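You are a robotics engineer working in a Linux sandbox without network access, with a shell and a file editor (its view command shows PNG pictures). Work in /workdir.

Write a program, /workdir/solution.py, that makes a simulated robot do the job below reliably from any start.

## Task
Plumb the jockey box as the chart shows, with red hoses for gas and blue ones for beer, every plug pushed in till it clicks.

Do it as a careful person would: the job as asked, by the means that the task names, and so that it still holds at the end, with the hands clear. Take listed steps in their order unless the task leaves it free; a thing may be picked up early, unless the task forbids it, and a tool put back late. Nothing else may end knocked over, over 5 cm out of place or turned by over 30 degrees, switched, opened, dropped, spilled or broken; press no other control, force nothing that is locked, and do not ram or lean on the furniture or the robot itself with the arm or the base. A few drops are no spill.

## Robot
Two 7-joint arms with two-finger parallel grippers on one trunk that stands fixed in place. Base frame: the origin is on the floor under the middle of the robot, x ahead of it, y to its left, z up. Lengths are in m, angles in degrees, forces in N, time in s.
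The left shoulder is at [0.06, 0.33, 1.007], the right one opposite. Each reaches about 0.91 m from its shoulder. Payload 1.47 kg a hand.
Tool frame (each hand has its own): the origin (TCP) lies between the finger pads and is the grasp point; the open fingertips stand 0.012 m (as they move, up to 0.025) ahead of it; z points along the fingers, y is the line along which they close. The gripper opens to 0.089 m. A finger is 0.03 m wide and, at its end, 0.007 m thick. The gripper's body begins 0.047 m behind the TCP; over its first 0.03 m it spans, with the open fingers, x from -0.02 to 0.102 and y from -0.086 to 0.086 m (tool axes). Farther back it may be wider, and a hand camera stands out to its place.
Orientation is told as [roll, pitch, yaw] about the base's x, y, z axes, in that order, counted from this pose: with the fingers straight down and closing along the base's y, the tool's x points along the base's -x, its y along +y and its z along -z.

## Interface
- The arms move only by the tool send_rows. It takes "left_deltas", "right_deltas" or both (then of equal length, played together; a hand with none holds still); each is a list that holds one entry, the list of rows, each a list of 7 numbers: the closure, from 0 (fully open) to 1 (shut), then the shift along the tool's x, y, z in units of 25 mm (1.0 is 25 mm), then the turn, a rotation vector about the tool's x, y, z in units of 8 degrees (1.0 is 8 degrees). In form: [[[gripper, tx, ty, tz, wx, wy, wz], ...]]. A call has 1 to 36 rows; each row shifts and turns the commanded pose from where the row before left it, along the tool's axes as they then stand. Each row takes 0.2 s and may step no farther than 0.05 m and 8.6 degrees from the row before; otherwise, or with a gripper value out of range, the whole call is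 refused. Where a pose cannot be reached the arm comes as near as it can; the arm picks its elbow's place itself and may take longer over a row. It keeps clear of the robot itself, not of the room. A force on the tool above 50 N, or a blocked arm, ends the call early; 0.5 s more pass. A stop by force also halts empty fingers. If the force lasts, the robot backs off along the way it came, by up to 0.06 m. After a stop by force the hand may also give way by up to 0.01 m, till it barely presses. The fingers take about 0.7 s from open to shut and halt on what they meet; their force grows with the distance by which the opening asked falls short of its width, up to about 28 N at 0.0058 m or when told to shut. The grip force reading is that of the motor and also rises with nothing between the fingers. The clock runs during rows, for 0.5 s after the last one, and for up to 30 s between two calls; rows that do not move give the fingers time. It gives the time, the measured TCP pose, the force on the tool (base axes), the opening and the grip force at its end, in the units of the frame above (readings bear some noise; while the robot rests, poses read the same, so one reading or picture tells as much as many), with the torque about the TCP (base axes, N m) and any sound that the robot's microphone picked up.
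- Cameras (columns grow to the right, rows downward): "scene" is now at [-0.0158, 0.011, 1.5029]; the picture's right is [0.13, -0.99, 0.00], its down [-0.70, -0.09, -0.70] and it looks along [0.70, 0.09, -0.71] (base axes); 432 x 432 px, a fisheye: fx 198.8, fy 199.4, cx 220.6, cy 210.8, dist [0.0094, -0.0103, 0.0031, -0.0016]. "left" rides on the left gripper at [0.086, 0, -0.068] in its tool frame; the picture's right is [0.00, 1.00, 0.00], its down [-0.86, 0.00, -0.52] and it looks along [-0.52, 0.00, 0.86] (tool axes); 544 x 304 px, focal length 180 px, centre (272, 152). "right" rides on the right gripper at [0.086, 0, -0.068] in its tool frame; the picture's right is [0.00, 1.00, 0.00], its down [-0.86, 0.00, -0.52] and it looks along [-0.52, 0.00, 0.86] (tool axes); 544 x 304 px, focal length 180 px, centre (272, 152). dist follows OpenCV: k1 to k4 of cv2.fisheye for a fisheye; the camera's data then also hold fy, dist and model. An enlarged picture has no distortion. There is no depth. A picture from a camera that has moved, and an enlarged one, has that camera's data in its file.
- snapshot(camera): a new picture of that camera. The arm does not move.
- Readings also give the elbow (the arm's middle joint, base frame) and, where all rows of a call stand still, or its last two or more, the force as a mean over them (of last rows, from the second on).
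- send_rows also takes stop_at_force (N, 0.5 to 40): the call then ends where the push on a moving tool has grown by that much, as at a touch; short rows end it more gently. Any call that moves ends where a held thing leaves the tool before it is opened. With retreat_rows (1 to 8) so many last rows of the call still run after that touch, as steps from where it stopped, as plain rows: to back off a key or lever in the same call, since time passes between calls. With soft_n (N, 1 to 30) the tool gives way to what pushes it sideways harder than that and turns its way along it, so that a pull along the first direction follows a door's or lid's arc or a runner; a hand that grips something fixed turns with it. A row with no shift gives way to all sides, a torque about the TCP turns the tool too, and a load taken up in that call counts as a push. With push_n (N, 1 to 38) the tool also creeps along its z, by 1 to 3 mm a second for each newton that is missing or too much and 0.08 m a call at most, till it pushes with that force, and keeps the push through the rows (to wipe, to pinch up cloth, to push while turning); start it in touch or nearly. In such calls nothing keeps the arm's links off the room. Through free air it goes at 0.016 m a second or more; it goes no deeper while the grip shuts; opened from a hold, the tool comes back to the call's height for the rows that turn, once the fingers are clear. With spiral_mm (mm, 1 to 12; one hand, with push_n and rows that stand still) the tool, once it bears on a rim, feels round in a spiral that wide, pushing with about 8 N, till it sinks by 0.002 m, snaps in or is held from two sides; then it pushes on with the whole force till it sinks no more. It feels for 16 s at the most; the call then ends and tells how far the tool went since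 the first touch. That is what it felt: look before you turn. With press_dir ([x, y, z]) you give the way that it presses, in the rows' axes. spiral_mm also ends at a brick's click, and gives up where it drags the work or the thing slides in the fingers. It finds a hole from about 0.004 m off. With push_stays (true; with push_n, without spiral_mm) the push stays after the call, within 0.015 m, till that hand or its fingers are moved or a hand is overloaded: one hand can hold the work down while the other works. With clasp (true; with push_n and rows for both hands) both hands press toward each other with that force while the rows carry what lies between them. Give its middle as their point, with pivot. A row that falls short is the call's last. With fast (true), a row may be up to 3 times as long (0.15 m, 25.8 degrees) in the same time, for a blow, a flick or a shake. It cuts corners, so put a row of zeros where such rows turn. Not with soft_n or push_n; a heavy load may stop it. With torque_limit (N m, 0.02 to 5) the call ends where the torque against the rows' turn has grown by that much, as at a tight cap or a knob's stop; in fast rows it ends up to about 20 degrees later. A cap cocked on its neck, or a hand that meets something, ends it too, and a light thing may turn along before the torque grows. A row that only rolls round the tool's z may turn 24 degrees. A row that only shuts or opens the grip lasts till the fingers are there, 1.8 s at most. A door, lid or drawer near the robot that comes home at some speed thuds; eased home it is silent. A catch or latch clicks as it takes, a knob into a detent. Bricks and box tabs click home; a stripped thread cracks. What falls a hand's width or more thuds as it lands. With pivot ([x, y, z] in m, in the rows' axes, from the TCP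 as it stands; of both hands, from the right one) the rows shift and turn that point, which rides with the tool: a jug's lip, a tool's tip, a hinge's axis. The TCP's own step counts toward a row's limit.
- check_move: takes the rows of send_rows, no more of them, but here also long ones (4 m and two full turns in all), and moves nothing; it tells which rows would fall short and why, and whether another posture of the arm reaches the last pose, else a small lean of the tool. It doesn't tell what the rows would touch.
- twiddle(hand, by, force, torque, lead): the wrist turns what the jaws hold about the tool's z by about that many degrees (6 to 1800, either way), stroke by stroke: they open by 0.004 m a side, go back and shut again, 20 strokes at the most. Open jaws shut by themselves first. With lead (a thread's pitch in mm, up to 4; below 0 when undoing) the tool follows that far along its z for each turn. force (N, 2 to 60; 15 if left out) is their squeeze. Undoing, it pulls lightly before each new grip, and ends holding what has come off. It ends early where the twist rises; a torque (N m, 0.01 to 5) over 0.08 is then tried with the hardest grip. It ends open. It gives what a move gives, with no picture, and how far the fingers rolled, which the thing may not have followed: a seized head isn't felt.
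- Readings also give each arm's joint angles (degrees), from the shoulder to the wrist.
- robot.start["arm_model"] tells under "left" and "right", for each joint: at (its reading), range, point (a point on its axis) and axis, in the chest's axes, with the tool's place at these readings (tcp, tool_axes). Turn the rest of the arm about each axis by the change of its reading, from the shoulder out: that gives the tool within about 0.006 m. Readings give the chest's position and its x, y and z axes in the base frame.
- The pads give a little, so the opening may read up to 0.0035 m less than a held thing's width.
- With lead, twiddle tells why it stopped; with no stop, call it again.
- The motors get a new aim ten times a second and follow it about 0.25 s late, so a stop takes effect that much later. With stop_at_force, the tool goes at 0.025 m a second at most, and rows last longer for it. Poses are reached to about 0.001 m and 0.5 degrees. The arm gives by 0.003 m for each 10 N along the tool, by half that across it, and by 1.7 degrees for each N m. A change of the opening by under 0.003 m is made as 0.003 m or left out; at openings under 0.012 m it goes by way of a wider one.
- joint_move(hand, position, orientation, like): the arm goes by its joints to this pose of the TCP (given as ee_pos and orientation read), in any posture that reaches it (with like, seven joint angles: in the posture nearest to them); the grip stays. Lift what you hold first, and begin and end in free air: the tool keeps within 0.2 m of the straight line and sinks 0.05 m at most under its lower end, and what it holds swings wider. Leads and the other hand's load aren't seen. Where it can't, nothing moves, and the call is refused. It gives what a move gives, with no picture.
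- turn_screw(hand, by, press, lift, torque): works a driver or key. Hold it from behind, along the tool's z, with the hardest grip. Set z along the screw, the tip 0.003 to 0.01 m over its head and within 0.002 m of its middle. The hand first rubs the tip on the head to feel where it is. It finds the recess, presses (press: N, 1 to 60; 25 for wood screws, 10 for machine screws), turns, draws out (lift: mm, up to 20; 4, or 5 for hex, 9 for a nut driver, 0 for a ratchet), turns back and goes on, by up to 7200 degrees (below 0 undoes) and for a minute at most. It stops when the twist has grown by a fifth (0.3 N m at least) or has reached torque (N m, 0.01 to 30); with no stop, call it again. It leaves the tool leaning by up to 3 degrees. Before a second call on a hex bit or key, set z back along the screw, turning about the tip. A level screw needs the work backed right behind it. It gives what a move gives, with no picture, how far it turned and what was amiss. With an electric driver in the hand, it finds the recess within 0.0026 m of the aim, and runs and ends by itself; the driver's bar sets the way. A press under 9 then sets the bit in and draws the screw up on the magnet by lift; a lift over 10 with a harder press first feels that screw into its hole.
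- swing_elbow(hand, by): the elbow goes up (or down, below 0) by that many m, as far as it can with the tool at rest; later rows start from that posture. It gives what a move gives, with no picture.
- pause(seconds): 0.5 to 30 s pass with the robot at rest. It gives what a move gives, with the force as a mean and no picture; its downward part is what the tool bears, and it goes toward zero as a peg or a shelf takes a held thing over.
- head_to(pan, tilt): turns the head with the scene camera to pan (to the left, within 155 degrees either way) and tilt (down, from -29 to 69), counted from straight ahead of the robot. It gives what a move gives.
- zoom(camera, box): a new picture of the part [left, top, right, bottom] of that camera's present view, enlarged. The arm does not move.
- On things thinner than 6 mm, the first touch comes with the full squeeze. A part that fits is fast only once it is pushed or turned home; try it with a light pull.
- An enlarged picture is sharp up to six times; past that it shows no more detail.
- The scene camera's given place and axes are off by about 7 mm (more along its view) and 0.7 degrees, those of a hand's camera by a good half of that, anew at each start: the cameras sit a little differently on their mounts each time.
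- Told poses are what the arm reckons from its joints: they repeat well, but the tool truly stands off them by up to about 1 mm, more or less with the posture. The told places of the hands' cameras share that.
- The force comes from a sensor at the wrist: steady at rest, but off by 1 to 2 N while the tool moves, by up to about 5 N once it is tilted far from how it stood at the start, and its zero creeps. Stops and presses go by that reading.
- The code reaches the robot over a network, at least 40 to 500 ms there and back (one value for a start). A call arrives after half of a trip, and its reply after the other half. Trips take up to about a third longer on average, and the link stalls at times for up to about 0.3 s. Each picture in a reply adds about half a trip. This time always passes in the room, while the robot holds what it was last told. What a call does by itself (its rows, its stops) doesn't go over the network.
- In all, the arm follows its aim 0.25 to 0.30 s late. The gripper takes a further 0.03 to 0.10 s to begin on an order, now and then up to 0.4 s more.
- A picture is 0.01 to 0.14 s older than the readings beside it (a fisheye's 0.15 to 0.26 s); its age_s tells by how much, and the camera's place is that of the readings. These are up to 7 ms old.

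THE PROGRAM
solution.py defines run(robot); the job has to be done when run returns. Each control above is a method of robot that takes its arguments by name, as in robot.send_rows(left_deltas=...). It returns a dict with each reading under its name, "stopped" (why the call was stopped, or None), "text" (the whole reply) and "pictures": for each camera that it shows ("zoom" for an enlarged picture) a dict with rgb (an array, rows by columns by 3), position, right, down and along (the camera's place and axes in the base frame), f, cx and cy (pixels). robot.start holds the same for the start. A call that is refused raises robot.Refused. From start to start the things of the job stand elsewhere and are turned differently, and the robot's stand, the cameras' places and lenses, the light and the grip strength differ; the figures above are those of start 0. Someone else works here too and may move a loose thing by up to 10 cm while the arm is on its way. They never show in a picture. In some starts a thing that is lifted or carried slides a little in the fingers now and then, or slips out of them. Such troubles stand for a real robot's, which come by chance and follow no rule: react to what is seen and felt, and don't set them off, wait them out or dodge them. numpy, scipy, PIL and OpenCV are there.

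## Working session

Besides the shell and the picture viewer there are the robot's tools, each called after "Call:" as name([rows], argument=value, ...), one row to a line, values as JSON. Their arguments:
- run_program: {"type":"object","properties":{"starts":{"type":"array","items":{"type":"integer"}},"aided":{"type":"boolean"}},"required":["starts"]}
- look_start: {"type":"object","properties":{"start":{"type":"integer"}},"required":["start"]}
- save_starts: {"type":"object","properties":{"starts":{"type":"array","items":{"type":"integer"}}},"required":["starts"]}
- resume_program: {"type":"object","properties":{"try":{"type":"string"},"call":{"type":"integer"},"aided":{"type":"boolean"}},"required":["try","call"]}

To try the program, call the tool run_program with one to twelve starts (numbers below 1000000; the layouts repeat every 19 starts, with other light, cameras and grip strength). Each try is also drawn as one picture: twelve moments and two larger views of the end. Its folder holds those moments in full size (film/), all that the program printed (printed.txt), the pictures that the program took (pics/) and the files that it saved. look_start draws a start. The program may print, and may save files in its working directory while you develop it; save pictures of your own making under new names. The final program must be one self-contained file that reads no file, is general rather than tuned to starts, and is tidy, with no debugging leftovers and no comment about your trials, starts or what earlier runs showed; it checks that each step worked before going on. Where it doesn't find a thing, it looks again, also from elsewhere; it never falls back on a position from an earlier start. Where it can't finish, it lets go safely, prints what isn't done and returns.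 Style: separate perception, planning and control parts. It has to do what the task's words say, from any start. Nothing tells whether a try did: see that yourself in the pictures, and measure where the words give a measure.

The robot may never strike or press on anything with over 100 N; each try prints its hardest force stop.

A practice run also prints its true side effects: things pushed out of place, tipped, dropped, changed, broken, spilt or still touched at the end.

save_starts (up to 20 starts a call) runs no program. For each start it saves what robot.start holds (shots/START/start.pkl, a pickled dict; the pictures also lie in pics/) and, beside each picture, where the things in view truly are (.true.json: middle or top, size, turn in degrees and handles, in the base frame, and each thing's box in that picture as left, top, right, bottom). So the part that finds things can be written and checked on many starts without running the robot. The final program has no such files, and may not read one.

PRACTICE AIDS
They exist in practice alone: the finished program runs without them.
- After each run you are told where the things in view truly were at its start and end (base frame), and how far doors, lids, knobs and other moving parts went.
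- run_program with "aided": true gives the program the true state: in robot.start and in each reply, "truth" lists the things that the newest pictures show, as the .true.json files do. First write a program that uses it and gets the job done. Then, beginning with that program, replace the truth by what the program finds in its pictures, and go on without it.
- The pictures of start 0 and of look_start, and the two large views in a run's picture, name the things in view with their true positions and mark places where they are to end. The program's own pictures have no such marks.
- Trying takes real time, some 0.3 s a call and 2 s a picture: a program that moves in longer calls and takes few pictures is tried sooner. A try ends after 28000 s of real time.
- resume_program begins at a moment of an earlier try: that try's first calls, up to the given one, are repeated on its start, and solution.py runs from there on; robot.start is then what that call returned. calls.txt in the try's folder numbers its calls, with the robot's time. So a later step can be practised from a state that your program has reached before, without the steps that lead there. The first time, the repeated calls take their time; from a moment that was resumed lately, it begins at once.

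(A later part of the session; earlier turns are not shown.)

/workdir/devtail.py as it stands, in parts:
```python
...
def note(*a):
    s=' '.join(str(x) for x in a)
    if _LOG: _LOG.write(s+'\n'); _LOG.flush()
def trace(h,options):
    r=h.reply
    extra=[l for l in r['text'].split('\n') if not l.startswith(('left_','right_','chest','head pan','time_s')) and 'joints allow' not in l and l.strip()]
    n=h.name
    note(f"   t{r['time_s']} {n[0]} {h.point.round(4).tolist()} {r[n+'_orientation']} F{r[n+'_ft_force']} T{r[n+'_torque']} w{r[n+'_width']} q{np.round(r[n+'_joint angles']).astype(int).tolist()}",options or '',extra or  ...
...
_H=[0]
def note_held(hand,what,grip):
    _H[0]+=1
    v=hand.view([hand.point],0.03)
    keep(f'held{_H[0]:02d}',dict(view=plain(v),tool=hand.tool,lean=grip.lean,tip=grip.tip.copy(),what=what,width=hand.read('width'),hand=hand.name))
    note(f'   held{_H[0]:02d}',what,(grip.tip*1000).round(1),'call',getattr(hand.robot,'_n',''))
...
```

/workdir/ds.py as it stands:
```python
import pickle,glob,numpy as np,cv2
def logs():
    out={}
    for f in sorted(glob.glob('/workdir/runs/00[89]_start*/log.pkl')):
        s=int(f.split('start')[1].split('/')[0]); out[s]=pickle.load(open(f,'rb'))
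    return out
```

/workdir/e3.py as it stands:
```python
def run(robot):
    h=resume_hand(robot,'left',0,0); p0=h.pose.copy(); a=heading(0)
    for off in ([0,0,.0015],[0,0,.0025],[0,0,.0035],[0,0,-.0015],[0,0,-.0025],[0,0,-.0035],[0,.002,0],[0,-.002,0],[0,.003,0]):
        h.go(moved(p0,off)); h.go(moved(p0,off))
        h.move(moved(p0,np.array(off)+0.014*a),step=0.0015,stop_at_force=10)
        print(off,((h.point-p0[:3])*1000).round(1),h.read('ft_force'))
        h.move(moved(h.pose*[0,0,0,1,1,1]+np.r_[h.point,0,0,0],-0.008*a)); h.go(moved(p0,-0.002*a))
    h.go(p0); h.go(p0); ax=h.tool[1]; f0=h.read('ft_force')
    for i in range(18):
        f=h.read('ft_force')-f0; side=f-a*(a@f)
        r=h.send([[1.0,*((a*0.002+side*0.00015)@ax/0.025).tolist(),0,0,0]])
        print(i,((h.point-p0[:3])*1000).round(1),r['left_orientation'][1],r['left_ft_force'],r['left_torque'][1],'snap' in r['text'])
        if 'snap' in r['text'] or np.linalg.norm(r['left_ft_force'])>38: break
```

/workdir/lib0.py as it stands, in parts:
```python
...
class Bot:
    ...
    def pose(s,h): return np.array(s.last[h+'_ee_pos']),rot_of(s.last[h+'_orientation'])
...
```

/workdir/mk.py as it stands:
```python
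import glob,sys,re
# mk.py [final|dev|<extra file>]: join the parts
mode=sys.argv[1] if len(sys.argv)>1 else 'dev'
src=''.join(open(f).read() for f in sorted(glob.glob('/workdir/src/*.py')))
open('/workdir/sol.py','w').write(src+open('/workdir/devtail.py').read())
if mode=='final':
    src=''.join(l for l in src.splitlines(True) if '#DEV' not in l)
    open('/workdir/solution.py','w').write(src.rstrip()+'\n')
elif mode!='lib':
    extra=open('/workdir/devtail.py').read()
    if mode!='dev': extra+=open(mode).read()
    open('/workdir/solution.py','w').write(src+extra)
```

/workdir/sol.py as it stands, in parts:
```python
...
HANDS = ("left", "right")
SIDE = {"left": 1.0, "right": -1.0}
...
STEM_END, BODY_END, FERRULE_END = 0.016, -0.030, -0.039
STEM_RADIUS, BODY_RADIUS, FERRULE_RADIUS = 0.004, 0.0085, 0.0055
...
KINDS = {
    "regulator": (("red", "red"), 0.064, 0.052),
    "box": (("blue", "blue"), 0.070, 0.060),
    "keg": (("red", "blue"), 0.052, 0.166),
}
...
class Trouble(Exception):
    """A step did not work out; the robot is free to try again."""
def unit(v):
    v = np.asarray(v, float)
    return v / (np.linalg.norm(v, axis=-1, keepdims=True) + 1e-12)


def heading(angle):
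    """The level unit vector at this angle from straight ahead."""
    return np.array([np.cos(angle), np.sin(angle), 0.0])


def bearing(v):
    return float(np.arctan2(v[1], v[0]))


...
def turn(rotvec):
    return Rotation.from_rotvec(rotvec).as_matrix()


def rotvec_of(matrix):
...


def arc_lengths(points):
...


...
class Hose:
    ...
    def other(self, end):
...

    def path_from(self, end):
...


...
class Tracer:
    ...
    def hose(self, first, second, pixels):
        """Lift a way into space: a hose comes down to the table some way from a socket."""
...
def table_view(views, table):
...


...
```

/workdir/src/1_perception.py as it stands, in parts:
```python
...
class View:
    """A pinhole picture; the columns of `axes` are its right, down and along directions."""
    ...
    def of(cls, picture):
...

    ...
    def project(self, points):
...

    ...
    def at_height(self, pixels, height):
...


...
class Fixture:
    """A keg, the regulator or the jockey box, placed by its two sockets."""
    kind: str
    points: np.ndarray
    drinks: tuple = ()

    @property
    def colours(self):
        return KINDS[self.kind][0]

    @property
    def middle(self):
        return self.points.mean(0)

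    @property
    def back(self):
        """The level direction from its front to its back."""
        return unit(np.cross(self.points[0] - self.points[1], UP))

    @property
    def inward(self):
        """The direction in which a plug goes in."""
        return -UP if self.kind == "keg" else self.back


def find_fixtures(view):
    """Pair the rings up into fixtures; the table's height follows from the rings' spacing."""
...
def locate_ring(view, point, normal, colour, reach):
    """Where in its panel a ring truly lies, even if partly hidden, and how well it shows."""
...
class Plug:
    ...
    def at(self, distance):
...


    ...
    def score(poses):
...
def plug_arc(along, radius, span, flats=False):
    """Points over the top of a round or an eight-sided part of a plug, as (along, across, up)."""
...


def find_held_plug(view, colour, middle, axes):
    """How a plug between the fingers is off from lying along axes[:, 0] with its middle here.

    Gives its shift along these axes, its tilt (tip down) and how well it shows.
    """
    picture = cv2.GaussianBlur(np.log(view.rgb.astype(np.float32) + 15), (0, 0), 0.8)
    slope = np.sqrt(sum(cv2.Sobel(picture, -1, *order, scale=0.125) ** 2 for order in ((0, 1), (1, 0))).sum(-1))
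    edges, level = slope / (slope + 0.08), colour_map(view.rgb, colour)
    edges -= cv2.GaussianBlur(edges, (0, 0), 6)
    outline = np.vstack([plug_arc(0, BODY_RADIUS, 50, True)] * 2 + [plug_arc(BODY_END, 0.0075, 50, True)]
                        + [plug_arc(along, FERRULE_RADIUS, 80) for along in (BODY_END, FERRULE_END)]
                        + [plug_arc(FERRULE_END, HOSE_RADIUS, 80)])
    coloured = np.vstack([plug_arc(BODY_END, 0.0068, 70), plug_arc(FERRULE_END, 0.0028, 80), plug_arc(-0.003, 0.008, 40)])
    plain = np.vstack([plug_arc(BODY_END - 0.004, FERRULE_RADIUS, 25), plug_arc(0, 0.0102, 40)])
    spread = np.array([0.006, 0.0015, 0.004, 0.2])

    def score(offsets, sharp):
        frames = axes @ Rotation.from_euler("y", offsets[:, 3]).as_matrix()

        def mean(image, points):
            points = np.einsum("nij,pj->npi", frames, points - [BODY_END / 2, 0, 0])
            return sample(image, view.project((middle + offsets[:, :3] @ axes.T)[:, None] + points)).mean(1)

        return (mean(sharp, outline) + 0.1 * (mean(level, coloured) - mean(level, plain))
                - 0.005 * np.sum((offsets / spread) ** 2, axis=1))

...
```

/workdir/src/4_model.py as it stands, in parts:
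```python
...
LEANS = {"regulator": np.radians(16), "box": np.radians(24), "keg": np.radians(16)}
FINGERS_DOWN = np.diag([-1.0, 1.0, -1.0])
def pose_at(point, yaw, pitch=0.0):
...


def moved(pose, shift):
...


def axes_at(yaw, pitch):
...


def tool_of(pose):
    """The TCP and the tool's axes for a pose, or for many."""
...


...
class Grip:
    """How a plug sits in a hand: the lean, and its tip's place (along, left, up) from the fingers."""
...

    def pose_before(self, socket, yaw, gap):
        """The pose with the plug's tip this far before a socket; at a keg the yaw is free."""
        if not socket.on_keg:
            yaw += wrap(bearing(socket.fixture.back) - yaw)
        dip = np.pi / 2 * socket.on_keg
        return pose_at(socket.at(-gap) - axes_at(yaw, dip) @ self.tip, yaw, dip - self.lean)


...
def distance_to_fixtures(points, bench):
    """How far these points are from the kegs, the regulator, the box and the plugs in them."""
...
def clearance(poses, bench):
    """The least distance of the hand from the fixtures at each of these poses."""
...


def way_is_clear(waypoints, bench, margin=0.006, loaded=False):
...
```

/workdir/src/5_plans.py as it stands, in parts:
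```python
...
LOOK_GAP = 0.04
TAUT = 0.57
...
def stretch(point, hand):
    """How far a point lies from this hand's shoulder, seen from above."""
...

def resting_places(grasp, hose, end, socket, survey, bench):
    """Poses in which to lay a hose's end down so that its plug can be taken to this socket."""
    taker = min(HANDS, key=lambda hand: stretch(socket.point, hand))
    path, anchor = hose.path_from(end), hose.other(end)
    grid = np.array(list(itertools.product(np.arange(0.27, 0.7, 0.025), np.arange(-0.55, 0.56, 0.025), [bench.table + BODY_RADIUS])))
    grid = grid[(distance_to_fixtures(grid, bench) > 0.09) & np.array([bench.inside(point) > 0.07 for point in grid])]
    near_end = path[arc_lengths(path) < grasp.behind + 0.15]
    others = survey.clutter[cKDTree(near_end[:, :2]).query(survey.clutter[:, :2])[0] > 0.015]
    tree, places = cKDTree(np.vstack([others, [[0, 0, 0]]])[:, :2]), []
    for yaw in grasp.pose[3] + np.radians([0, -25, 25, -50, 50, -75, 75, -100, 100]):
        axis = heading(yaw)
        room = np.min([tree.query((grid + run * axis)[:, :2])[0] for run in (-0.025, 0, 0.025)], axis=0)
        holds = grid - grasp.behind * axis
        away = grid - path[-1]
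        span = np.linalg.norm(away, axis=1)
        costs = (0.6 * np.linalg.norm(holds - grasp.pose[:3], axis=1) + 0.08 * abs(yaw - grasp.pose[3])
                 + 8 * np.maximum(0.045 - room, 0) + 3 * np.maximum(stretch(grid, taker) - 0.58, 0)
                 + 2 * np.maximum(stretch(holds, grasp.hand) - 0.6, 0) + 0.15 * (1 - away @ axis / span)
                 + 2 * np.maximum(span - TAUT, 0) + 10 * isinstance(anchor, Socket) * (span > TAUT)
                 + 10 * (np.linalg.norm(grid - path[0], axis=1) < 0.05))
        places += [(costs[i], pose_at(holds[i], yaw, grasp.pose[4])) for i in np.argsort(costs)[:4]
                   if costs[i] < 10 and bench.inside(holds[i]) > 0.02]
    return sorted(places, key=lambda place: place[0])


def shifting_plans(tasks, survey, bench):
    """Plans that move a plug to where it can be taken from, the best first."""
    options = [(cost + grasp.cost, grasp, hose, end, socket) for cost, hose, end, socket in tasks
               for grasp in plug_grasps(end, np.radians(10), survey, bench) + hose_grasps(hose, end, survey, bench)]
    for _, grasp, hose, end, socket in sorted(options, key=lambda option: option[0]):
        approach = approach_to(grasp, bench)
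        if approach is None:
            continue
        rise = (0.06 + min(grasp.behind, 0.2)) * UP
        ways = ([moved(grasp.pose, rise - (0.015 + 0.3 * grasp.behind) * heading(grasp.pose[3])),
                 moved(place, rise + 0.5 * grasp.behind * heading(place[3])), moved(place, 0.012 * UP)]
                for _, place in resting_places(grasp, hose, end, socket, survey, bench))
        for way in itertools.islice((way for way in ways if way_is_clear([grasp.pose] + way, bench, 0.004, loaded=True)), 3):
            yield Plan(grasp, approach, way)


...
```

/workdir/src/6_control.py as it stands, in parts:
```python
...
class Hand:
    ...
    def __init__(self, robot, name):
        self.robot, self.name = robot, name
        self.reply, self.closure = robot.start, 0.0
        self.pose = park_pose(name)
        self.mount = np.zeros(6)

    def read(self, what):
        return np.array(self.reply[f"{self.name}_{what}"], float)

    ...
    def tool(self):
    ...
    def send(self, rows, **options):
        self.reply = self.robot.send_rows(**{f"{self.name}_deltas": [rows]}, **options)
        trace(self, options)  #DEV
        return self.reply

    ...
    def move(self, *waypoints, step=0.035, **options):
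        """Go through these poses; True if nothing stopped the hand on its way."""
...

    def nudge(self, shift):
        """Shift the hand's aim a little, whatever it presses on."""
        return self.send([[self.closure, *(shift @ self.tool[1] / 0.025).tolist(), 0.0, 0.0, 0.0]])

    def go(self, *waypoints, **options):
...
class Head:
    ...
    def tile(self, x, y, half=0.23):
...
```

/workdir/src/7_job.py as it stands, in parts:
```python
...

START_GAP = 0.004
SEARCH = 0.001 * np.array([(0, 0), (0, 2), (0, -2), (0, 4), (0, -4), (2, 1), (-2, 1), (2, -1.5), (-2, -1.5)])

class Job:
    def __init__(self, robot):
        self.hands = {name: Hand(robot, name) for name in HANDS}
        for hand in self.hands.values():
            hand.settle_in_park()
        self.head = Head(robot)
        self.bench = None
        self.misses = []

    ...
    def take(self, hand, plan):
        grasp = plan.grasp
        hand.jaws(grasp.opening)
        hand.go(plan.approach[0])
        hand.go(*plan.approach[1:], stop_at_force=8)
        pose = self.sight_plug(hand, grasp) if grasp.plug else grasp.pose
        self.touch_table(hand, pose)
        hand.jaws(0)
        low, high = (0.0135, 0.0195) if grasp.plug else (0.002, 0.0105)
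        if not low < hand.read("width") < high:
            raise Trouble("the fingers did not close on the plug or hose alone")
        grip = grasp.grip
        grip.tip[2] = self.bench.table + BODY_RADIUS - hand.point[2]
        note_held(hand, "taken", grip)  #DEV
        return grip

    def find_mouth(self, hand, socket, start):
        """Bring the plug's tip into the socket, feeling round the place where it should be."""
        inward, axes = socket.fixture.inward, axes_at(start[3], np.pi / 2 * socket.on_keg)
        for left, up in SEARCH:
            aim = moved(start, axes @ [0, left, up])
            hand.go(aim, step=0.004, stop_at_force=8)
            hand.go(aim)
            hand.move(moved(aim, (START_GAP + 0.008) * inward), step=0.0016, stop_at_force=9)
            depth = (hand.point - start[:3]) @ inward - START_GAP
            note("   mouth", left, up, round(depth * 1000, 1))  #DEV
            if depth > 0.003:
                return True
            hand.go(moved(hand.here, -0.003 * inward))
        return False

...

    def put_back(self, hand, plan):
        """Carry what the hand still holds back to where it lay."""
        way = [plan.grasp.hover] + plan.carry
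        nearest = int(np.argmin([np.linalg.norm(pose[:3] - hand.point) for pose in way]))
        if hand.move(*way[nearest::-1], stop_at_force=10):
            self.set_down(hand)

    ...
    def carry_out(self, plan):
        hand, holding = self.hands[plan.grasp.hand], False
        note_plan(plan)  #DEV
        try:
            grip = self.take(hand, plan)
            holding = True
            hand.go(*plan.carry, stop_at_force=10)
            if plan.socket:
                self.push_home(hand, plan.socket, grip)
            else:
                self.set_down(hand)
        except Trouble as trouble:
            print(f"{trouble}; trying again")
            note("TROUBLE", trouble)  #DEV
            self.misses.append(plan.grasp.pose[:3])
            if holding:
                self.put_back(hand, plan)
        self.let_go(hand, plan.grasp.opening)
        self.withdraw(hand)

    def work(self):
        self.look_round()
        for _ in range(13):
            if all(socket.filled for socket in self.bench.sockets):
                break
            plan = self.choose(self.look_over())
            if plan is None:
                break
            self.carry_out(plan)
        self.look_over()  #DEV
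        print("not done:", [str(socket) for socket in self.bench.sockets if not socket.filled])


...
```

```bash
cd /workdir && python - <<'E'
import re
def sub(f,a,b):
    s=open(f).read(); assert s.count(a)==1,(f,a,s.count(a)); open(f,'w').write(s.replace(a,b))
def cut(f,a,z,b):
    s=open(f).read(); i=s.index(a); j=s.index(z,i) if z else len(s); open(f,'w').write(s[:i]+b+s[j:])
P='src/1_perception.py'
cut(P,'    outline = np.vstack([plug_arc(0, BODY_RADIUS','    def score(offsets, sharp)','''    outline = np.vstack([plug_arc(-0.001, BODY_RADIUS, 50, True)] * 2
                        + [plug_arc(BODY_END + 0.0044, BODY_RADIUS, 50, True), plug_arc(BODY_END, 0.00755, 65, True),
                           plug_arc(BODY_END, 0.00505, 85), plug_arc(FERRULE_END, 0.00505, 95), plug_arc(FERRULE_END, 0.0035, 85)])
    coloured = np.vstack([plug_arc(BODY_END, 0.0065, 70), plug_arc(FERRULE_END, 0.0025, 80), plug_arc(-0.004, 0.008, 40)])
    plain = np.vstack([plug_arc(BODY_END - 0.004, 0.005, 25), plug_arc(0, 0.0102, 40)])
    spread = np.array([0.004, 0.0015, 0.004, 0.2])

''')
sub(P,'''                - 0.005 * np.sum((offsets / spread) ** 2, axis=1))''','''                - 0.003 * np.sum((offsets / spread) ** 2, axis=1) - 0.004 * np.log1p((offsets[:, 0] / 0.001) ** 2))''')
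M='src/4_model.py'
sub(M,'''    def pose_before(self, socket, yaw, gap):''','''    @property
    def middle(self):
        """The place of the middle of the plug's body."""
        return self.tip - [STEM_END - BODY_END / 2, 0, 0]

    def slipped(self, shift, tilt):
        """The grip after the plug has shifted and tilted about its middle."""
        return Grip(self.lean + tilt, (self.middle + shift) @ turn([0, tilt, 0]) + self.tip - self.middle)

    def pose_before(self, socket, yaw, gap):''')
L='src/5_plans.py'
cut(L,'def resting_places','def shifting_plans','''def taking_costs(points, yaw, socket, bench):
    """How hard it would be to take a plug that lies at these points with this yaw to a socket."""
    costs = [3 * np.maximum(stretch(points, hand) - 0.58, 0) + 3 * np.maximum(0.22 - stretch(points, hand), 0)
             + 3 * max(stretch(socket.point, hand) - 0.66, 0)
             + (not -15 < np.degrees(SIDE[hand] * yaw + 1) % 360 - np.degrees(1) < (270 if socket.on_keg else 180))
             for hand in HANDS]
    poses = np.column_stack([points, np.tile([yaw, -LEANS[socket.fixture.kind]], (len(points), 1))])
    return np.min(costs, axis=0) + 10 * np.maximum(0.035 - clearance(poses, bench), 0)


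def resting_places(grasp, hose, end, socket, survey, bench):
    """Poses in which to lay a hose's end down so that its plug can be taken to this socket.

    A hose stays as it was laid if it was pulled there; pushed back along itself, it bulges and springs.
    """
    path, anchor = hose.path_from(end), hose.other(end)
    run = arc_lengths(path)
    grid = np.array(list(itertools.product(np.arange(0.25, 0.7, 0.025), np.arange(-0.55, 0.56, 0.025), [bench.table + BODY_RADIUS])))
    inside = np.array([bench.inside(point) for point in grid])
    free = (distance_to_fixtures(grid, bench) > 0.06) & (inside > 0.06) & (np.linalg.norm(grid - path[0], axis=1) > 0.045)
    grid, inside = grid[free], inside[free]
    others = survey.clutter[cKDTree(path[run < grasp.behind + 0.15, :2]).query(survey.clutter[:, :2])[0] > 0.015]
    tree, places = cKDTree(np.vstack([others, [[0, 0, 0]]])[:, :2]), []
    for yaw in grasp.pose[3] + np.radians([0, -20, 20, -40, 40, -65, 65, -95, 95, -130, 130, -165, 165]):
        if not -25 < SIDE[grasp.hand] * np.degrees(yaw) < 320:
            continue
        axis = heading(yaw)
        room = np.min([tree.query((grid + along * axis)[:, :2])[0] for along in (-0.025, 0, 0.025)], axis=0)
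        holds = grid - grasp.behind * axis
        travel = np.linalg.norm(holds - grasp.pose[:3], axis=1)
        roots = path[np.minimum(np.searchsorted(run, grasp.behind + 0.2 + travel), len(path) - 1)]
        slack = np.linalg.norm(grasp.pose[:3] - roots, axis=1) - np.linalg.norm(holds - roots, axis=1)
        span = np.linalg.norm(grid - path[-1], axis=1)
        costs = (0.6 * travel + 0.05 * abs(yaw - grasp.pose[3]) + 0.3 * (1 - unit(holds - roots) @ axis)
                 + (0.5 if isinstance(anchor, Socket) else 2.0) * np.maximum(slack - 0.02, 0)
                 + 5 * np.maximum(0.04 - room, 0) + 2 * np.maximum(0.11 - inside, 0)
                 + 2 * np.maximum(stretch(holds, grasp.hand) - 0.6, 0) + taking_costs(grid, yaw, socket, bench)
                 + 10 * (isinstance(anchor, Socket) & (span > TAUT)))
        places += [(costs[i], pose_at(holds[i], yaw, grasp.pose[4])) for i in np.argsort(costs)[:4]
                   if costs[i] < 10 and bench.inside(holds[i]) > 0.02]
    return sorted(places, key=lambda place: place[0])


''')
C='src/6_control.py'
sub(C,'''        self.mount = np.zeros(6)

    def read''','''        self.mount = np.zeros(6)
        self.clicks = 0

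    def read''')
sub(C,'''        trace(self, options)  #DEV
''','''        self.clicks += "snap" in self.reply["text"] or "click" in self.reply["text"]
        trace(self, options)  #DEV
''')
sub(C,'''    def nudge(self, shift):
        """Shift the hand's aim a little, whatever it presses on."""
        return self.send([[self.closure, *(shift @ self.tool[1] / 0.025).tolist(), 0.0, 0.0, 0.0]])
''','''    def nudge(self, shift, twist=np.zeros(3)):
        """Shift and turn the hand's aim a little, whatever it presses on."""
        axes = self.tool[1]
        self.send([[self.closure, *(shift @ axes / 0.025).tolist(), *(np.degrees(twist @ axes) / 8).tolist()]])
''')
sub(C,'''    @property
    def here(self):''','''    @property
    def holds_plug(self):
        return 0.0135 < self.read("width") < 0.0195

    @property
    def holds_hose(self):
        return 0.002 < self.read("width") < 0.0105

    @property
    def here(self):''')
J='src/7_job.py'
cut(J,'START_GAP =','class Job','''START_GAP = 0.005
HARDEST_PUSH = 25
SEARCH = 0.001 * np.array([(0, 0), (0, 1.8), (0, -1.8), (2, 0), (-2, 0), (0, 3.6), (0, -3.6),
                           (2, 2.5), (-2, 2.5), (2, -2.5), (-2, -2.5)])
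ROCKING = np.array([(0, 1, 0), (0, 0, 0.6), (0, -1, 0), (0, 0, -0.6)])


''')
sub(J,'''        low, high = (0.0135, 0.0195) if grasp.plug else (0.002, 0.0105)
        if not low < hand.read("width") < high:
''','''        if not (hand.holds_plug if grasp.plug else hand.holds_hose):
''')
cut(J,'    def find_mouth','    def put_back','''    def line_up(self, hand, socket, grip):
        """Look at the plug in the fingers and at its socket; give the pose with the tip before the hole."""
        yaw, inward = hand.pose[3], socket.fixture.inward
        view = hand.view([hand.point, socket.point], 0.025)
        axes = hand.tool[1] @ FINGERS_DOWN @ turn([0, grip.lean, 0])
        shift, tilt, plug_fit = find_held_plug(view, socket.colour, hand.point + axes @ grip.middle, axes)
        point, ring_fit = locate_ring(view, socket.point, inward, socket.colour, 0.01)
        note("   ring", round(ring_fit, 2), ((point - socket.point) * 1000).round(1), "plug", round(plug_fit, 2), (shift * 1000).round(1), np.degrees(tilt).round(1))  #DEV
        note_held(hand, "standoff", grip, view)  #DEV
        if ring_fit < 0.4:
            raise Trouble(f"{socket} is not where it was seen")
        grip = grip.slipped(shift, tilt)
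        start = moved(grip.pose_before(socket, yaw, START_GAP), point - socket.point)
        if plug_fit < 0.2 or not way_is_clear([start, moved(start, (START_GAP + STEM_END) * inward)], self.bench, -0.002):
            raise Trouble("the plug has slipped in the fingers")
        return start

    def press_in(self, hand, socket, aim, rest):
        """Push on, giving way sideways and rocking the plug so that it cannot wedge, till it clicks."""
        inward, plug_axes = socket.fixture.inward, axes_at(aim[3], np.pi / 2 * socket.on_keg)
        clicks, first = hand.clicks, hand.point
        for count in range(22):
            force, (tcp, axes) = hand.force - rest, hand.tool
            rocking = turn(plug_axes @ ROCKING[count % 4] * np.radians(np.clip(0.5 * (count - 3), 0, 4)))
            twist = 0.8 * rotvec_of(rocking @ tool_of(aim)[1] @ axes.T)
            advance = np.clip(0.0007 * (min(13 + 2 * count, HARDEST_PUSH) + force @ inward), -0.003, 0.003)
            hand.nudge(advance * inward + 0.0003 * (force - inward * (force @ inward))
                       + np.cross(twist, tcp - socket.at(0.004)), twist)
            if hand.clicks > clicks or (hand.point - first) @ inward > STEM_END + 0.003:
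                break
        note("   pressed", count, hand.clicks > clicks, round((hand.point - aim[:3]) @ inward * 1000 - 1000 * START_GAP, 1), ((hand.point - aim[:3]) @ plug_axes * 1000)[1:].round(1), (hand.force - rest).round(1))  #DEV
        hand.nudge(0.0006 * (hand.force - rest))
        return hand.clicks > clicks

    def push_home(self, hand, socket, grip):
        """Feel for the hole round the place where it was seen, and press the plug in."""
        inward, rest = socket.fixture.inward, hand.force
        start = self.line_up(hand, socket, grip)
        face, presses = 0.0, 0
        for left, up in SEARCH:
            aim = moved(start, axes_at(start[3], np.pi / 2 * socket.on_keg) @ [0, left, up])
            hand.go(moved(aim, -0.007 * inward), step=0.005, stop_at_force=8)
            hand.move(aim, step=0.004, stop_at_force=6)
            hand.move(moved(aim, (START_GAP + 0.008) * inward), step=0.0016, stop_at_force=9)
            depth = (hand.point - aim[:3]) @ inward - START_GAP
            note("   mouth", left, up, round(depth * 1000, 1))  #DEV
            if not hand.holds_plug or presses == 3:
                break
            if depth > face + 0.0025:
                presses += 1
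                if self.press_in(hand, socket, aim, rest):
                    socket.filled = True
                    return
            face = depth if depth < face or presses else face
            hand.move(moved(aim, -0.003 * inward), step=0.004, stop_at_force=15)
        hand.move(moved(start, -LOOK_GAP * inward), step=0.005, stop_at_force=15)
        raise Trouble(f"no click at {socket}")

''')
sub(J,'''            if holding:
''','''            if holding and hand.read("width") > 0.002:
''')
sub(J,'range(13)','range(18)')
sub('devtail.py','''def note_held(hand,what,grip):
    _H[0]+=1
    v=hand.view([hand.point],0.03)
''','''def note_held(hand,what,grip,v=None):
    _H[0]+=1
    v=v or hand.view([hand.point],0.03)
''')
sub(J,'''        note_held(hand, "taken", grip)  #DEV
''','')
E
python mk.py dev && python t8.py runs/019_start46 1 2 3 4 5 6 9 10 11 12 13 14 16 17; cat t7.py | head -40
```

```text
1 taken left 16 [ 1.4 -2.1 -0.9] 1.6 0.331 tip [ 1.4 -2.1 -1.8] 0.7
2 standoff left 16 [ 0.5 -0.9 -0. ] 2.0 0.339 tip [ 0.5 -0.9 -1.1] 0.6
3 taken right 24 [ 3.3  1.3 -2.1] -0.0 0.348 tip [ 3.3  1.3 -2.1] 0.5
4 standoff right 24 [ 4.4 -0.  -2.5] -0.1 0.272 tip [ 4.4 -0.  -2.5] 0.5
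5 taken left 24 [ 0.6 -1.8 -0.9] 1.3 0.316 tip [ 0.6 -1.8 -1.6] 0.8
6 standoff left 24 [ 1.1 -0.9 -0.6] 1.5 0.281 tip [ 1.1 -0.9 -1.4] 0.6
9 taken right 16 [ 1.3  1.7 -0.7] 3.5 0.314 tip [ 1.3  1.7 -2.6] 0.7
10 standoff right 16 [ 0.3 -0.2  0. ] 3.7 0.317 tip [ 0.2 -0.2 -2. ] 0.7
11 taken right 16 [ 1.9  0.9 -1.8] 0.3 0.357 tip [ 1.9  0.9 -1.9] 0.7
12 standoff right 16 [ 0.9  1.9 -1.9] -0.3 0.377 tip [ 0.9  1.9 -1.8] 0.6
13 taken right 16 [ 1.5  0.7 -1.4] 0.2 0.339 tip [ 1.5  0.7 -1.5] 0.6
14 standoff right 16 [ 0.9  1.7 -1.6] -0.4 0.335 tip [ 0.9  1.7 -1.4] 0.7
16 taken left 16 [ 0.2 -1.5 -0.4] 1.8 0.335 tip [ 0.2 -1.5 -1.3] 0.6
17 standoff left 16 [ 0.8 -1.8 -1.6] 0.7 0.35 tip [ 0.8 -1.8 -1.9] 0.6
from ds import *; from sol import *; import sol, time
st=pickle.load(open('shots/0/start.pkl','rb'))
sol.note=print
for s,l in logs().items():
    views=[View.of(t) for t in l['tiles']]
    top=table_view(views,0.74)
    fx,h=find_fixtures(top)
    for f in fx:
        f.points=top.at_height(top.project(f.points),0.74+KINDS[f.kind][2]); f.drinks=DRINKS if f.kind!='keg' else (DRINKS[int(f.middle[1]<0)],)*2
    b=Bench(0.74,fx); b.colour,b.outline=find_table(top,0.74,fx); b.sockets=[Socket(f,i) for f in fx for i in (0,1)]
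    sv=survey_table(top,0.74,b.colour,b.sockets)
    t0=time.time()
    cl=[round(1000*clearance(Grip.off_table(LEANS[k.fixture.kind]).pose_before(k,SIDE['left' if k.point[1]>0 else 'right']*2.27 if k.on_keg else 0,-STEM_END),b)[0]) for k in b.sockets]
    pick=[len(plug_grasps(p,0.28,sv,b)) and int(any(approach_to(g,b) is not None for g in plug_grasps(p,0.28,sv,b)))+1 for p in sv.plugs]
    P=list(itertools.islice(plans(sv,b),1))
    print(s%19,cl,pick,round(time.time()-t0,1),end=' '); note_plan(P[0])
    if s%19==3:
        t0=time.time(); P=list(itertools.islice(shifting_plans(open_tasks(sv,b)[0],sv,b),1)); print(time.time()-t0); note_plan(P[0])
```

```bash
cd /workdir && sed -i 's/plug_arc(-0.001, BODY_RADIUS, 50, True)/plug_arc(0, BODY_RADIUS, 50, True)/; s/0.004 \* np.log1p((offsets\[:, 0\] \/ 0.001)/0.006 * np.log1p((offsets[:, 0] \/ 0.001)/' src/1_perception.py && python mk.py dev && python t8.py runs/019_start46 1 2 3 4 5 6 9 10 11 12 13 14 16 17; python t7.py 2>&1 | cut -c1-200
```

```text
1 taken left 16 [ 0.4 -2.1 -0.7] 2.6 0.329 tip [ 0.3 -2.1 -2.1] 0.7
2 standoff left 16 [ 0.2 -0.8 -0.2] 2.7 0.342 tip [ 0.2 -0.8 -1.6] 0.6
3 taken right 24 [ 1.2  1.3 -1.6] 1.0 0.346 tip [ 1.2  1.3 -2.2] 0.6
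4 standoff right 24 [ 3.6 -0.1 -2.4] 0.5 0.267 tip [ 3.6 -0.1 -2.7] 0.6
5 taken left 24 [ 0.3 -1.8 -1. ] 1.9 0.315 tip [ 0.3 -1.8 -2.1] 0.7
6 standoff left 24 [ 0.6 -0.9 -0.6] 2.2 0.282 tip [ 0.6 -0.9 -1.8] 0.6
9 taken right 16 [ 0.4  1.6 -0.5] 4.3 0.316 tip [ 0.4  1.6 -2.8] 0.6
10 standoff right 16 [ 0.  -0.2 -0.1] 4.2 0.321 tip [-0.  -0.2 -2.4] 0.8
11 taken right 16 [ 0.9  0.9 -1.6] 1.2 0.355 tip [ 0.9  0.9 -2.2] 0.7
12 standoff right 16 [ 0.3  1.9 -1.8] 0.6 0.378 tip [ 0.3  1.9 -2.2] 0.6
13 taken right 16 [ 0.4  0.7 -1.2] 1.2 0.341 tip [ 0.4  0.7 -1.8] 0.6
14 standoff right 16 [ 0.2  1.7 -1.5] 0.3 0.347 tip [ 0.2  1.7 -1.7] 0.6
16 taken left 16 [ 0.  -1.5 -0.5] 2.4 0.336 tip [ 0.  -1.5 -1.8] 0.6
17 standoff left 16 [ 0.2 -1.8 -1.5] 1.7 0.35 tip [ 0.2 -1.8 -2.4] 0.6
3 [8, 8, 9, 9, 8, 8, 8, 8] [1, 2, 2, 0, 2, 2, 2, 2] 0.0 PLAN left red plug [0.519 0.282 0.748] 70 0.032 -> the red cider socket of the regulator [0.529 0.112 0.792] 0
0.14239215850830078
PLAN left red plug [0.519 0.282 0.748] 70 0.032 ->  [0.4   0.275 0.76 ] 90
4 [8, 8, 9, 9, 8, 8, 8, 8] [1, 2, 2, 2, 2, 1, 2, 2] 0.0 PLAN right blue plug [ 0.428 -0.554  0.748] -101 0.032 -> the blue stout socket of the box [ 0.422 -0.151  0.801] -1
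5 [8, 8, 9, 9, 8, 8, 8, 8] [2, 2, 0, 0, 0, 2, 1, 2] 0.0 PLAN left red plug [0.493 0.437 0.748] 80 0.032 -> the red cider socket of the regulator [0.527 0.115 0.792] 3
6 [8, 8, 9, 9, 8, 8, 8, 8] [2, 2, 2, 1, 1, 2, 2, 2] 0.0 PLAN left red plug [0.463 0.373 0.748] 97 0.032 -> the red cider socket of the regulator [0.513 0.111 0.792] 0
7 [8, 8, 9, 9, 8, 8, 8, 8] [0, 0, 2, 2, 2, 2, 2, 2] 0.0 PLAN left red plug [0.476 0.491 0.748] 91 0.032 -> the red cider socket of the regulator [0.559 0.192 0.792] -7
8 [8, 8, 9, 9, 8, 8, 8, 8] [0, 2, 2, 2, 0, 2, 2, 2] 0.0 PLAN left red plug [0.394 0.313 0.748] 91 0.032 -> the red cider socket of the regulator [0.4   0.102 0.792] 0
9 [8, 8, 9, 9, 8, 8, 8, 8] [2, 1, 2, 2, 2, 2, 2, 1] 0.0 PLAN left red plug [0.389 0.348 0.748] 91 0.032 -> the red cider socket of the regulator [0.429 0.067 0.792] 3
10 [8, 8, 9, 9, 8, 8, 8, 8] [1, 2, 0, 0, 2, 2, 2, 0] 0.0 PLAN right blue plug [ 0.276 -0.43   0.748] -89 0.032 -> the blue stout socket of the box [ 0.415 -0.175  0.801] -2
11 [8, 8, 9, 9, 8, 8, 8, 8] [0, 2, 0, 1, 2, 2, 2, 2] 0.0 PLAN left red plug [0.337 0.373 0.748] 85 0.032 -> the red cider socket of the regulator [0.42  0.117 0.792] -1
12 [8, 8, 9, 9, 8, 8, 8, 8] [2, 2, 2, 1, 2, 2, 2, 2] 0.0 PLAN left red plug [0.365 0.345 0.748] 97 0.032 -> the red cider socket of the regulator [0.546 0.17  0.792] -4
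13 [8, 8, 9, 9, 8, 8, 8, 8] [2, 2, 2, 1, 2, 2, 2, 2] 0.0 PLAN left red plug [0.325 0.348 0.748] 91 0.032 -> the red cider socket of the regulator [ 0.422 -0.001  0.792] 7
14 [8, 8, 9, 9, 8, 8, 8, 8] [2, 0, 2, 1, 1, 2, 2, 1] 0.0 PLAN left red plug [0.373 0.405 0.748] 91 0.032 -> the red cider socket of the regulator [0.468 0.182 0.792] 1
15 [8, 8, 9, 9, 8, 8, 8, 8] [0, 1, 2, 1, 2, 2, 2, 0] 0.0 PLAN left red plug [0.358 0.296 0.748] 94 0.032 -> the red cider socket of the regulator [0.45  0.024 0.792] 0
16 [8, 8, 9, 9, 8, 8, 8, 8] [2, 2, 1, 2, 2, 0, 2, 2] 0.0 PLAN left red plug [0.477 0.415 0.748] 82 0.032 -> the red cider socket of the regulator [0.543 0.152 0.792] 5
17 [8, 8, 9, 9, 8, 8, 8, 8] [1, 1, 2, 2, 2, 2, 2, 2] 0.0 PLAN left red plug [0.382 0.498 0.748] 86 0.032 -> the red cider socket of the regulator [0.481 0.189 0.792] -10
18 [8, 8, 9, 9, 8, 8, 8, 8] [0, 1, 1, 2, 2, 2, 0, 2] 0.0 PLAN right blue plug [ 0.349 -0.285  0.748] -91 0.032 -> the blue stout socket of the box [0.467 0.04  0.801] -2
0 [8, 8, 9, 9, 8, 8, 8, 8] [2, 0, 2, 2, 0, 2, 2, 2] 0.0 PLAN left red plug [0.601 0.471 0.748] 93 0.032 -> the red cider socket of the regulator [0.652 0.209 0.792] -4
1 [8, 8, 9, 9, 8, 8, 8, 8] [1, 2, 1, 1, 2, 1, 0, 2] 0.0 PLAN right blue plug [ 0.297 -0.286  0.748] -99 0.032 -> the blue stout socket of the box [0.47  0.035 0.801] 1
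2 [8, -9, 9, 9, 8, 8, 8, 8] [2, 2, 2, 2, 0, 2, 2, 2] 0.0 PLAN right blue plug [ 0.501 -0.475  0.748] -93 0.032 -> the blue stout socket of the box [ 0.502 -0.095  0.801] -2
```

View /workdir/v/held.png

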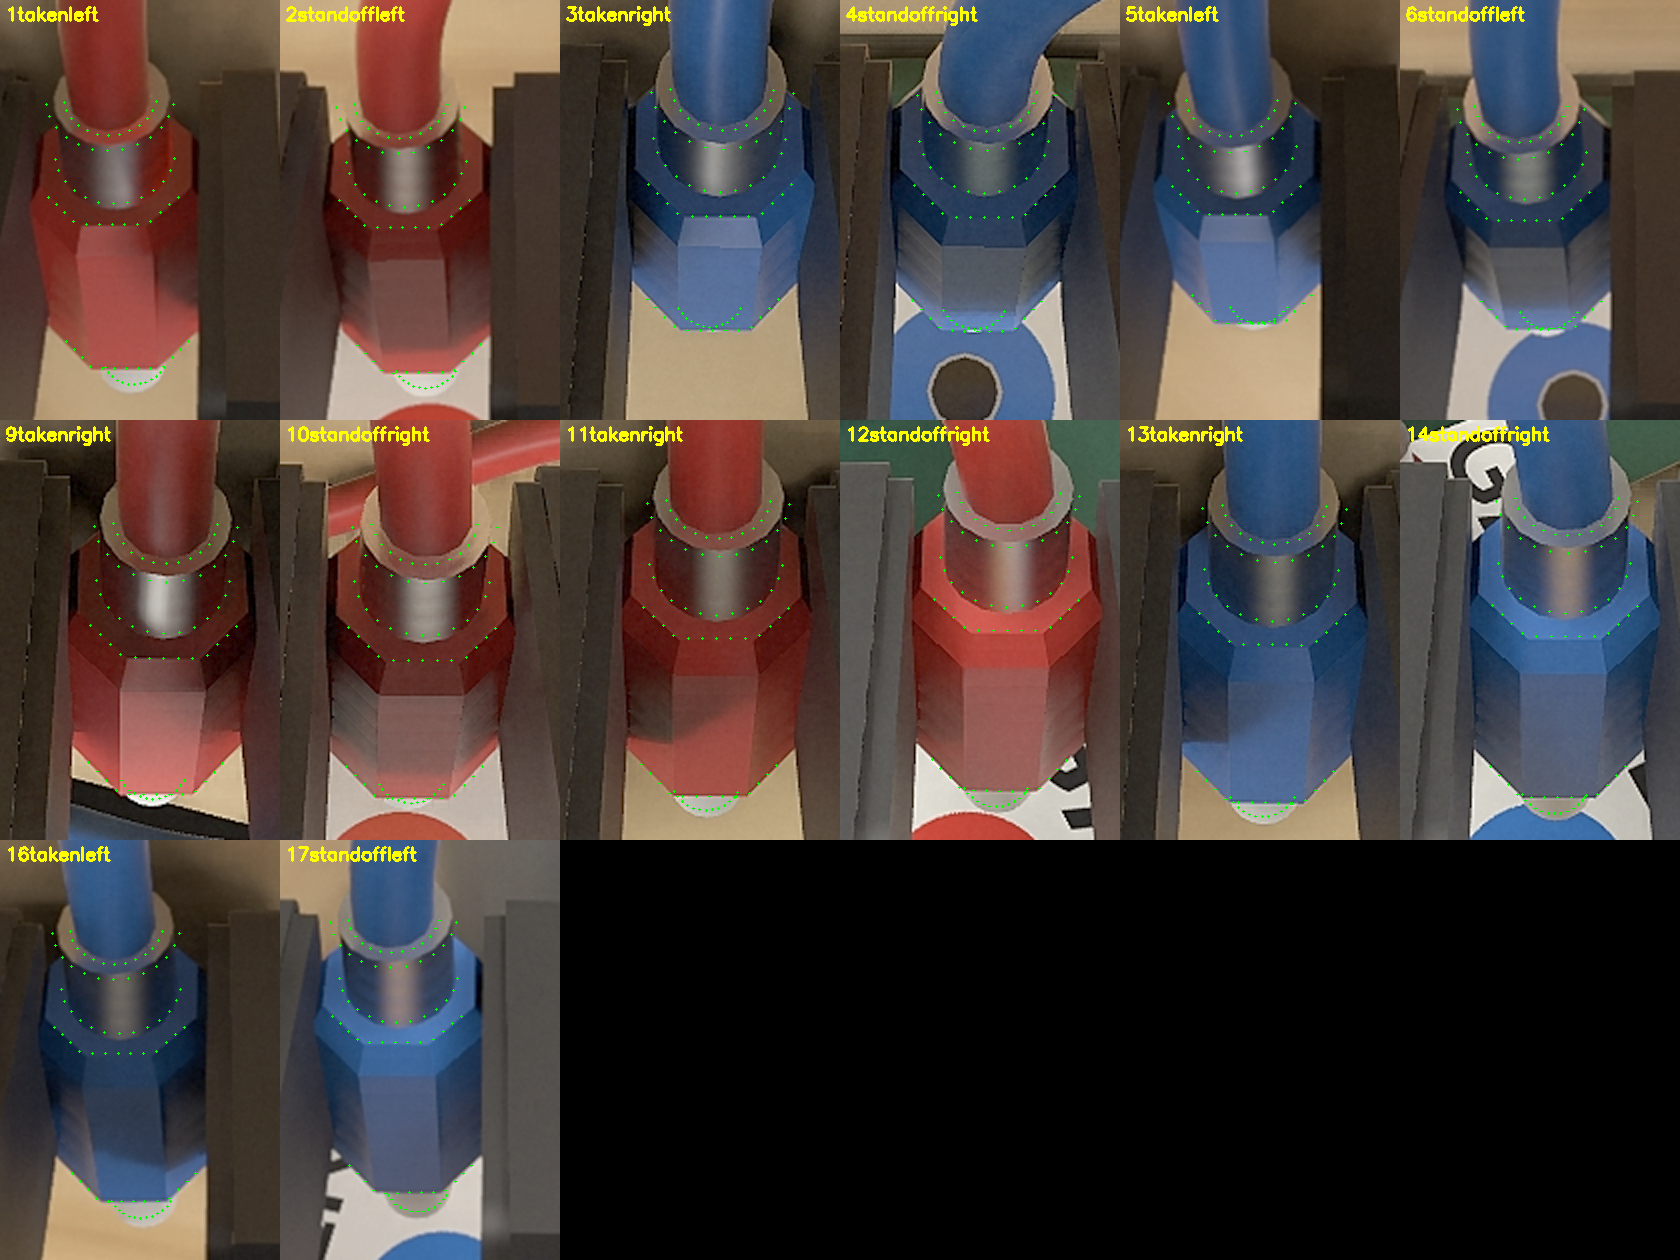

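```bash
cd /workdir && sed -i 's/plug_arc(0, BODY_RADIUS, 50, True)/plug_arc(-0.001, BODY_RADIUS, 50, True)/' src/1_perception.py && python mk.py dev && cat > t11.py <<'E'
from ds import *; from sol import *; import sol, time
for s,l in logs().items():
    views=[View.of(t) for t in l['tiles']]
    top=table_view(views,0.74)
    fx,h=find_fixtures(top)
    for f in fx: f.points=top.at_height(top.project(f.points),0.74+KINDS[f.kind][2])
    print(s%19,[(f.kind[:3],f.middle[:2].round(3).tolist(),round(np.degrees(bearing(f.back)))) for f in fx])
    if s%19==2: cv2.imwrite('v/a.png',top.rgb[:,250:1450,::-1])
E
python t11.py
```

```text
3 [('reg', [0.604, 0.145], 0), ('box', [0.611, -0.086], -5), ('keg', [0.62, -0.342], 0), ('keg', [0.669, 0.326], -9)]
4 [('reg', [0.49, 0.051], 9), ('box', [0.496, -0.188], -1), ('keg', [0.522, 0.242], 0), ('keg', [0.567, -0.424], -5)]
5 [('reg', [0.6, 0.15], 3), ('box', [0.565, -0.083], 1), ('keg', [0.6, 0.329], 0), ('keg', [0.642, -0.315], 7)]
6 [('reg', [0.589, 0.142], 0), ('box', [0.604, -0.107], -1), ('keg', [0.64, -0.339], -2), ('keg', [0.653, 0.313], -2)]
7 [('reg', [0.638, 0.214], -7), ('box', [0.637, -0.036], 2), ('keg', [0.665, 0.39], -4), ('keg', [0.668, -0.264], -1)]
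8 [('reg', [0.475, 0.134], 0), ('box', [0.519, -0.098], -1), ('keg', [0.529, 0.325], 18), ('keg', [0.541, -0.338], -4)]
9 [('reg', [0.503, 0.102], 3), ('box', [0.467, -0.13], -3), ('keg', [0.513, -0.373], -2), ('keg', [0.52, 0.279], 6)]
10 [('reg', [0.487, 0.035], -2), ('box', [0.489, -0.212], -2), ('keg', [0.5, 0.209], -2), ('keg', [0.503, -0.447], 1)]
11 [('reg', [0.495, 0.147], -1), ('box', [0.496, -0.08], -4), ('keg', [0.522, -0.329], 6), ('keg', [0.534, 0.335], 15)]
12 [('reg', [0.623, 0.197], -4), ('box', [0.638, -0.033], -3), ('keg', [0.635, -0.265], -2), ('keg', [0.644, 0.376], 3)]
13 [('reg', [0.493, 0.04], 7), ('box', [0.505, -0.179], -3), ('keg', [0.51, 0.225], 0), ('keg', [0.513, -0.425], 0)]
14 [('reg', [0.542, 0.216], 1), ('box', [0.547, -0.038], 3), ('keg', [0.602, 0.392], 5), ('keg', [0.602, -0.27], -1)]
15 [('reg', [0.525, 0.055], 0), ('box', [0.512, -0.179], 1), ('keg', [0.569, 0.222], 0), ('keg', [0.583, -0.405], 5)]
16 [('reg', [0.615, 0.19], 5), ('box', [0.623, -0.049], 2), ('keg', [0.649, 0.368], 0), ('keg', [0.66, -0.283], 17)]
17 [('reg', [0.561, 0.207], -10), ('box', [0.55, -0.043], -2), ('keg', [0.564, -0.279], -1), ('keg', [0.585, 0.375], -3)]
18 [('reg', [0.503, 0.236], 4), ('box', [0.54, 0.002], -2), ('keg', [0.523, -0.247], -6), ('keg', [0.528, 0.417], -2)]
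0 [('reg', [0.729, 0.236], -4), ('box', [0.714, 0.003], 0), ('keg', [0.742, 0.414], -5), ('keg', [0.748, -0.253], 2)]
1 [('reg', [0.539, 0.248], -4), ('box', [0.545, 0.003], 1), ('keg', [0.553, 0.418], 4), ('keg', [0.562, -0.232], 1)]
2 [('reg', [0.607, 0.084], 7), ('box', [0.576, -0.133], -2), ('keg', [0.627, 0.272], -1), ('keg', [0.63, -0.367], 4)]
```

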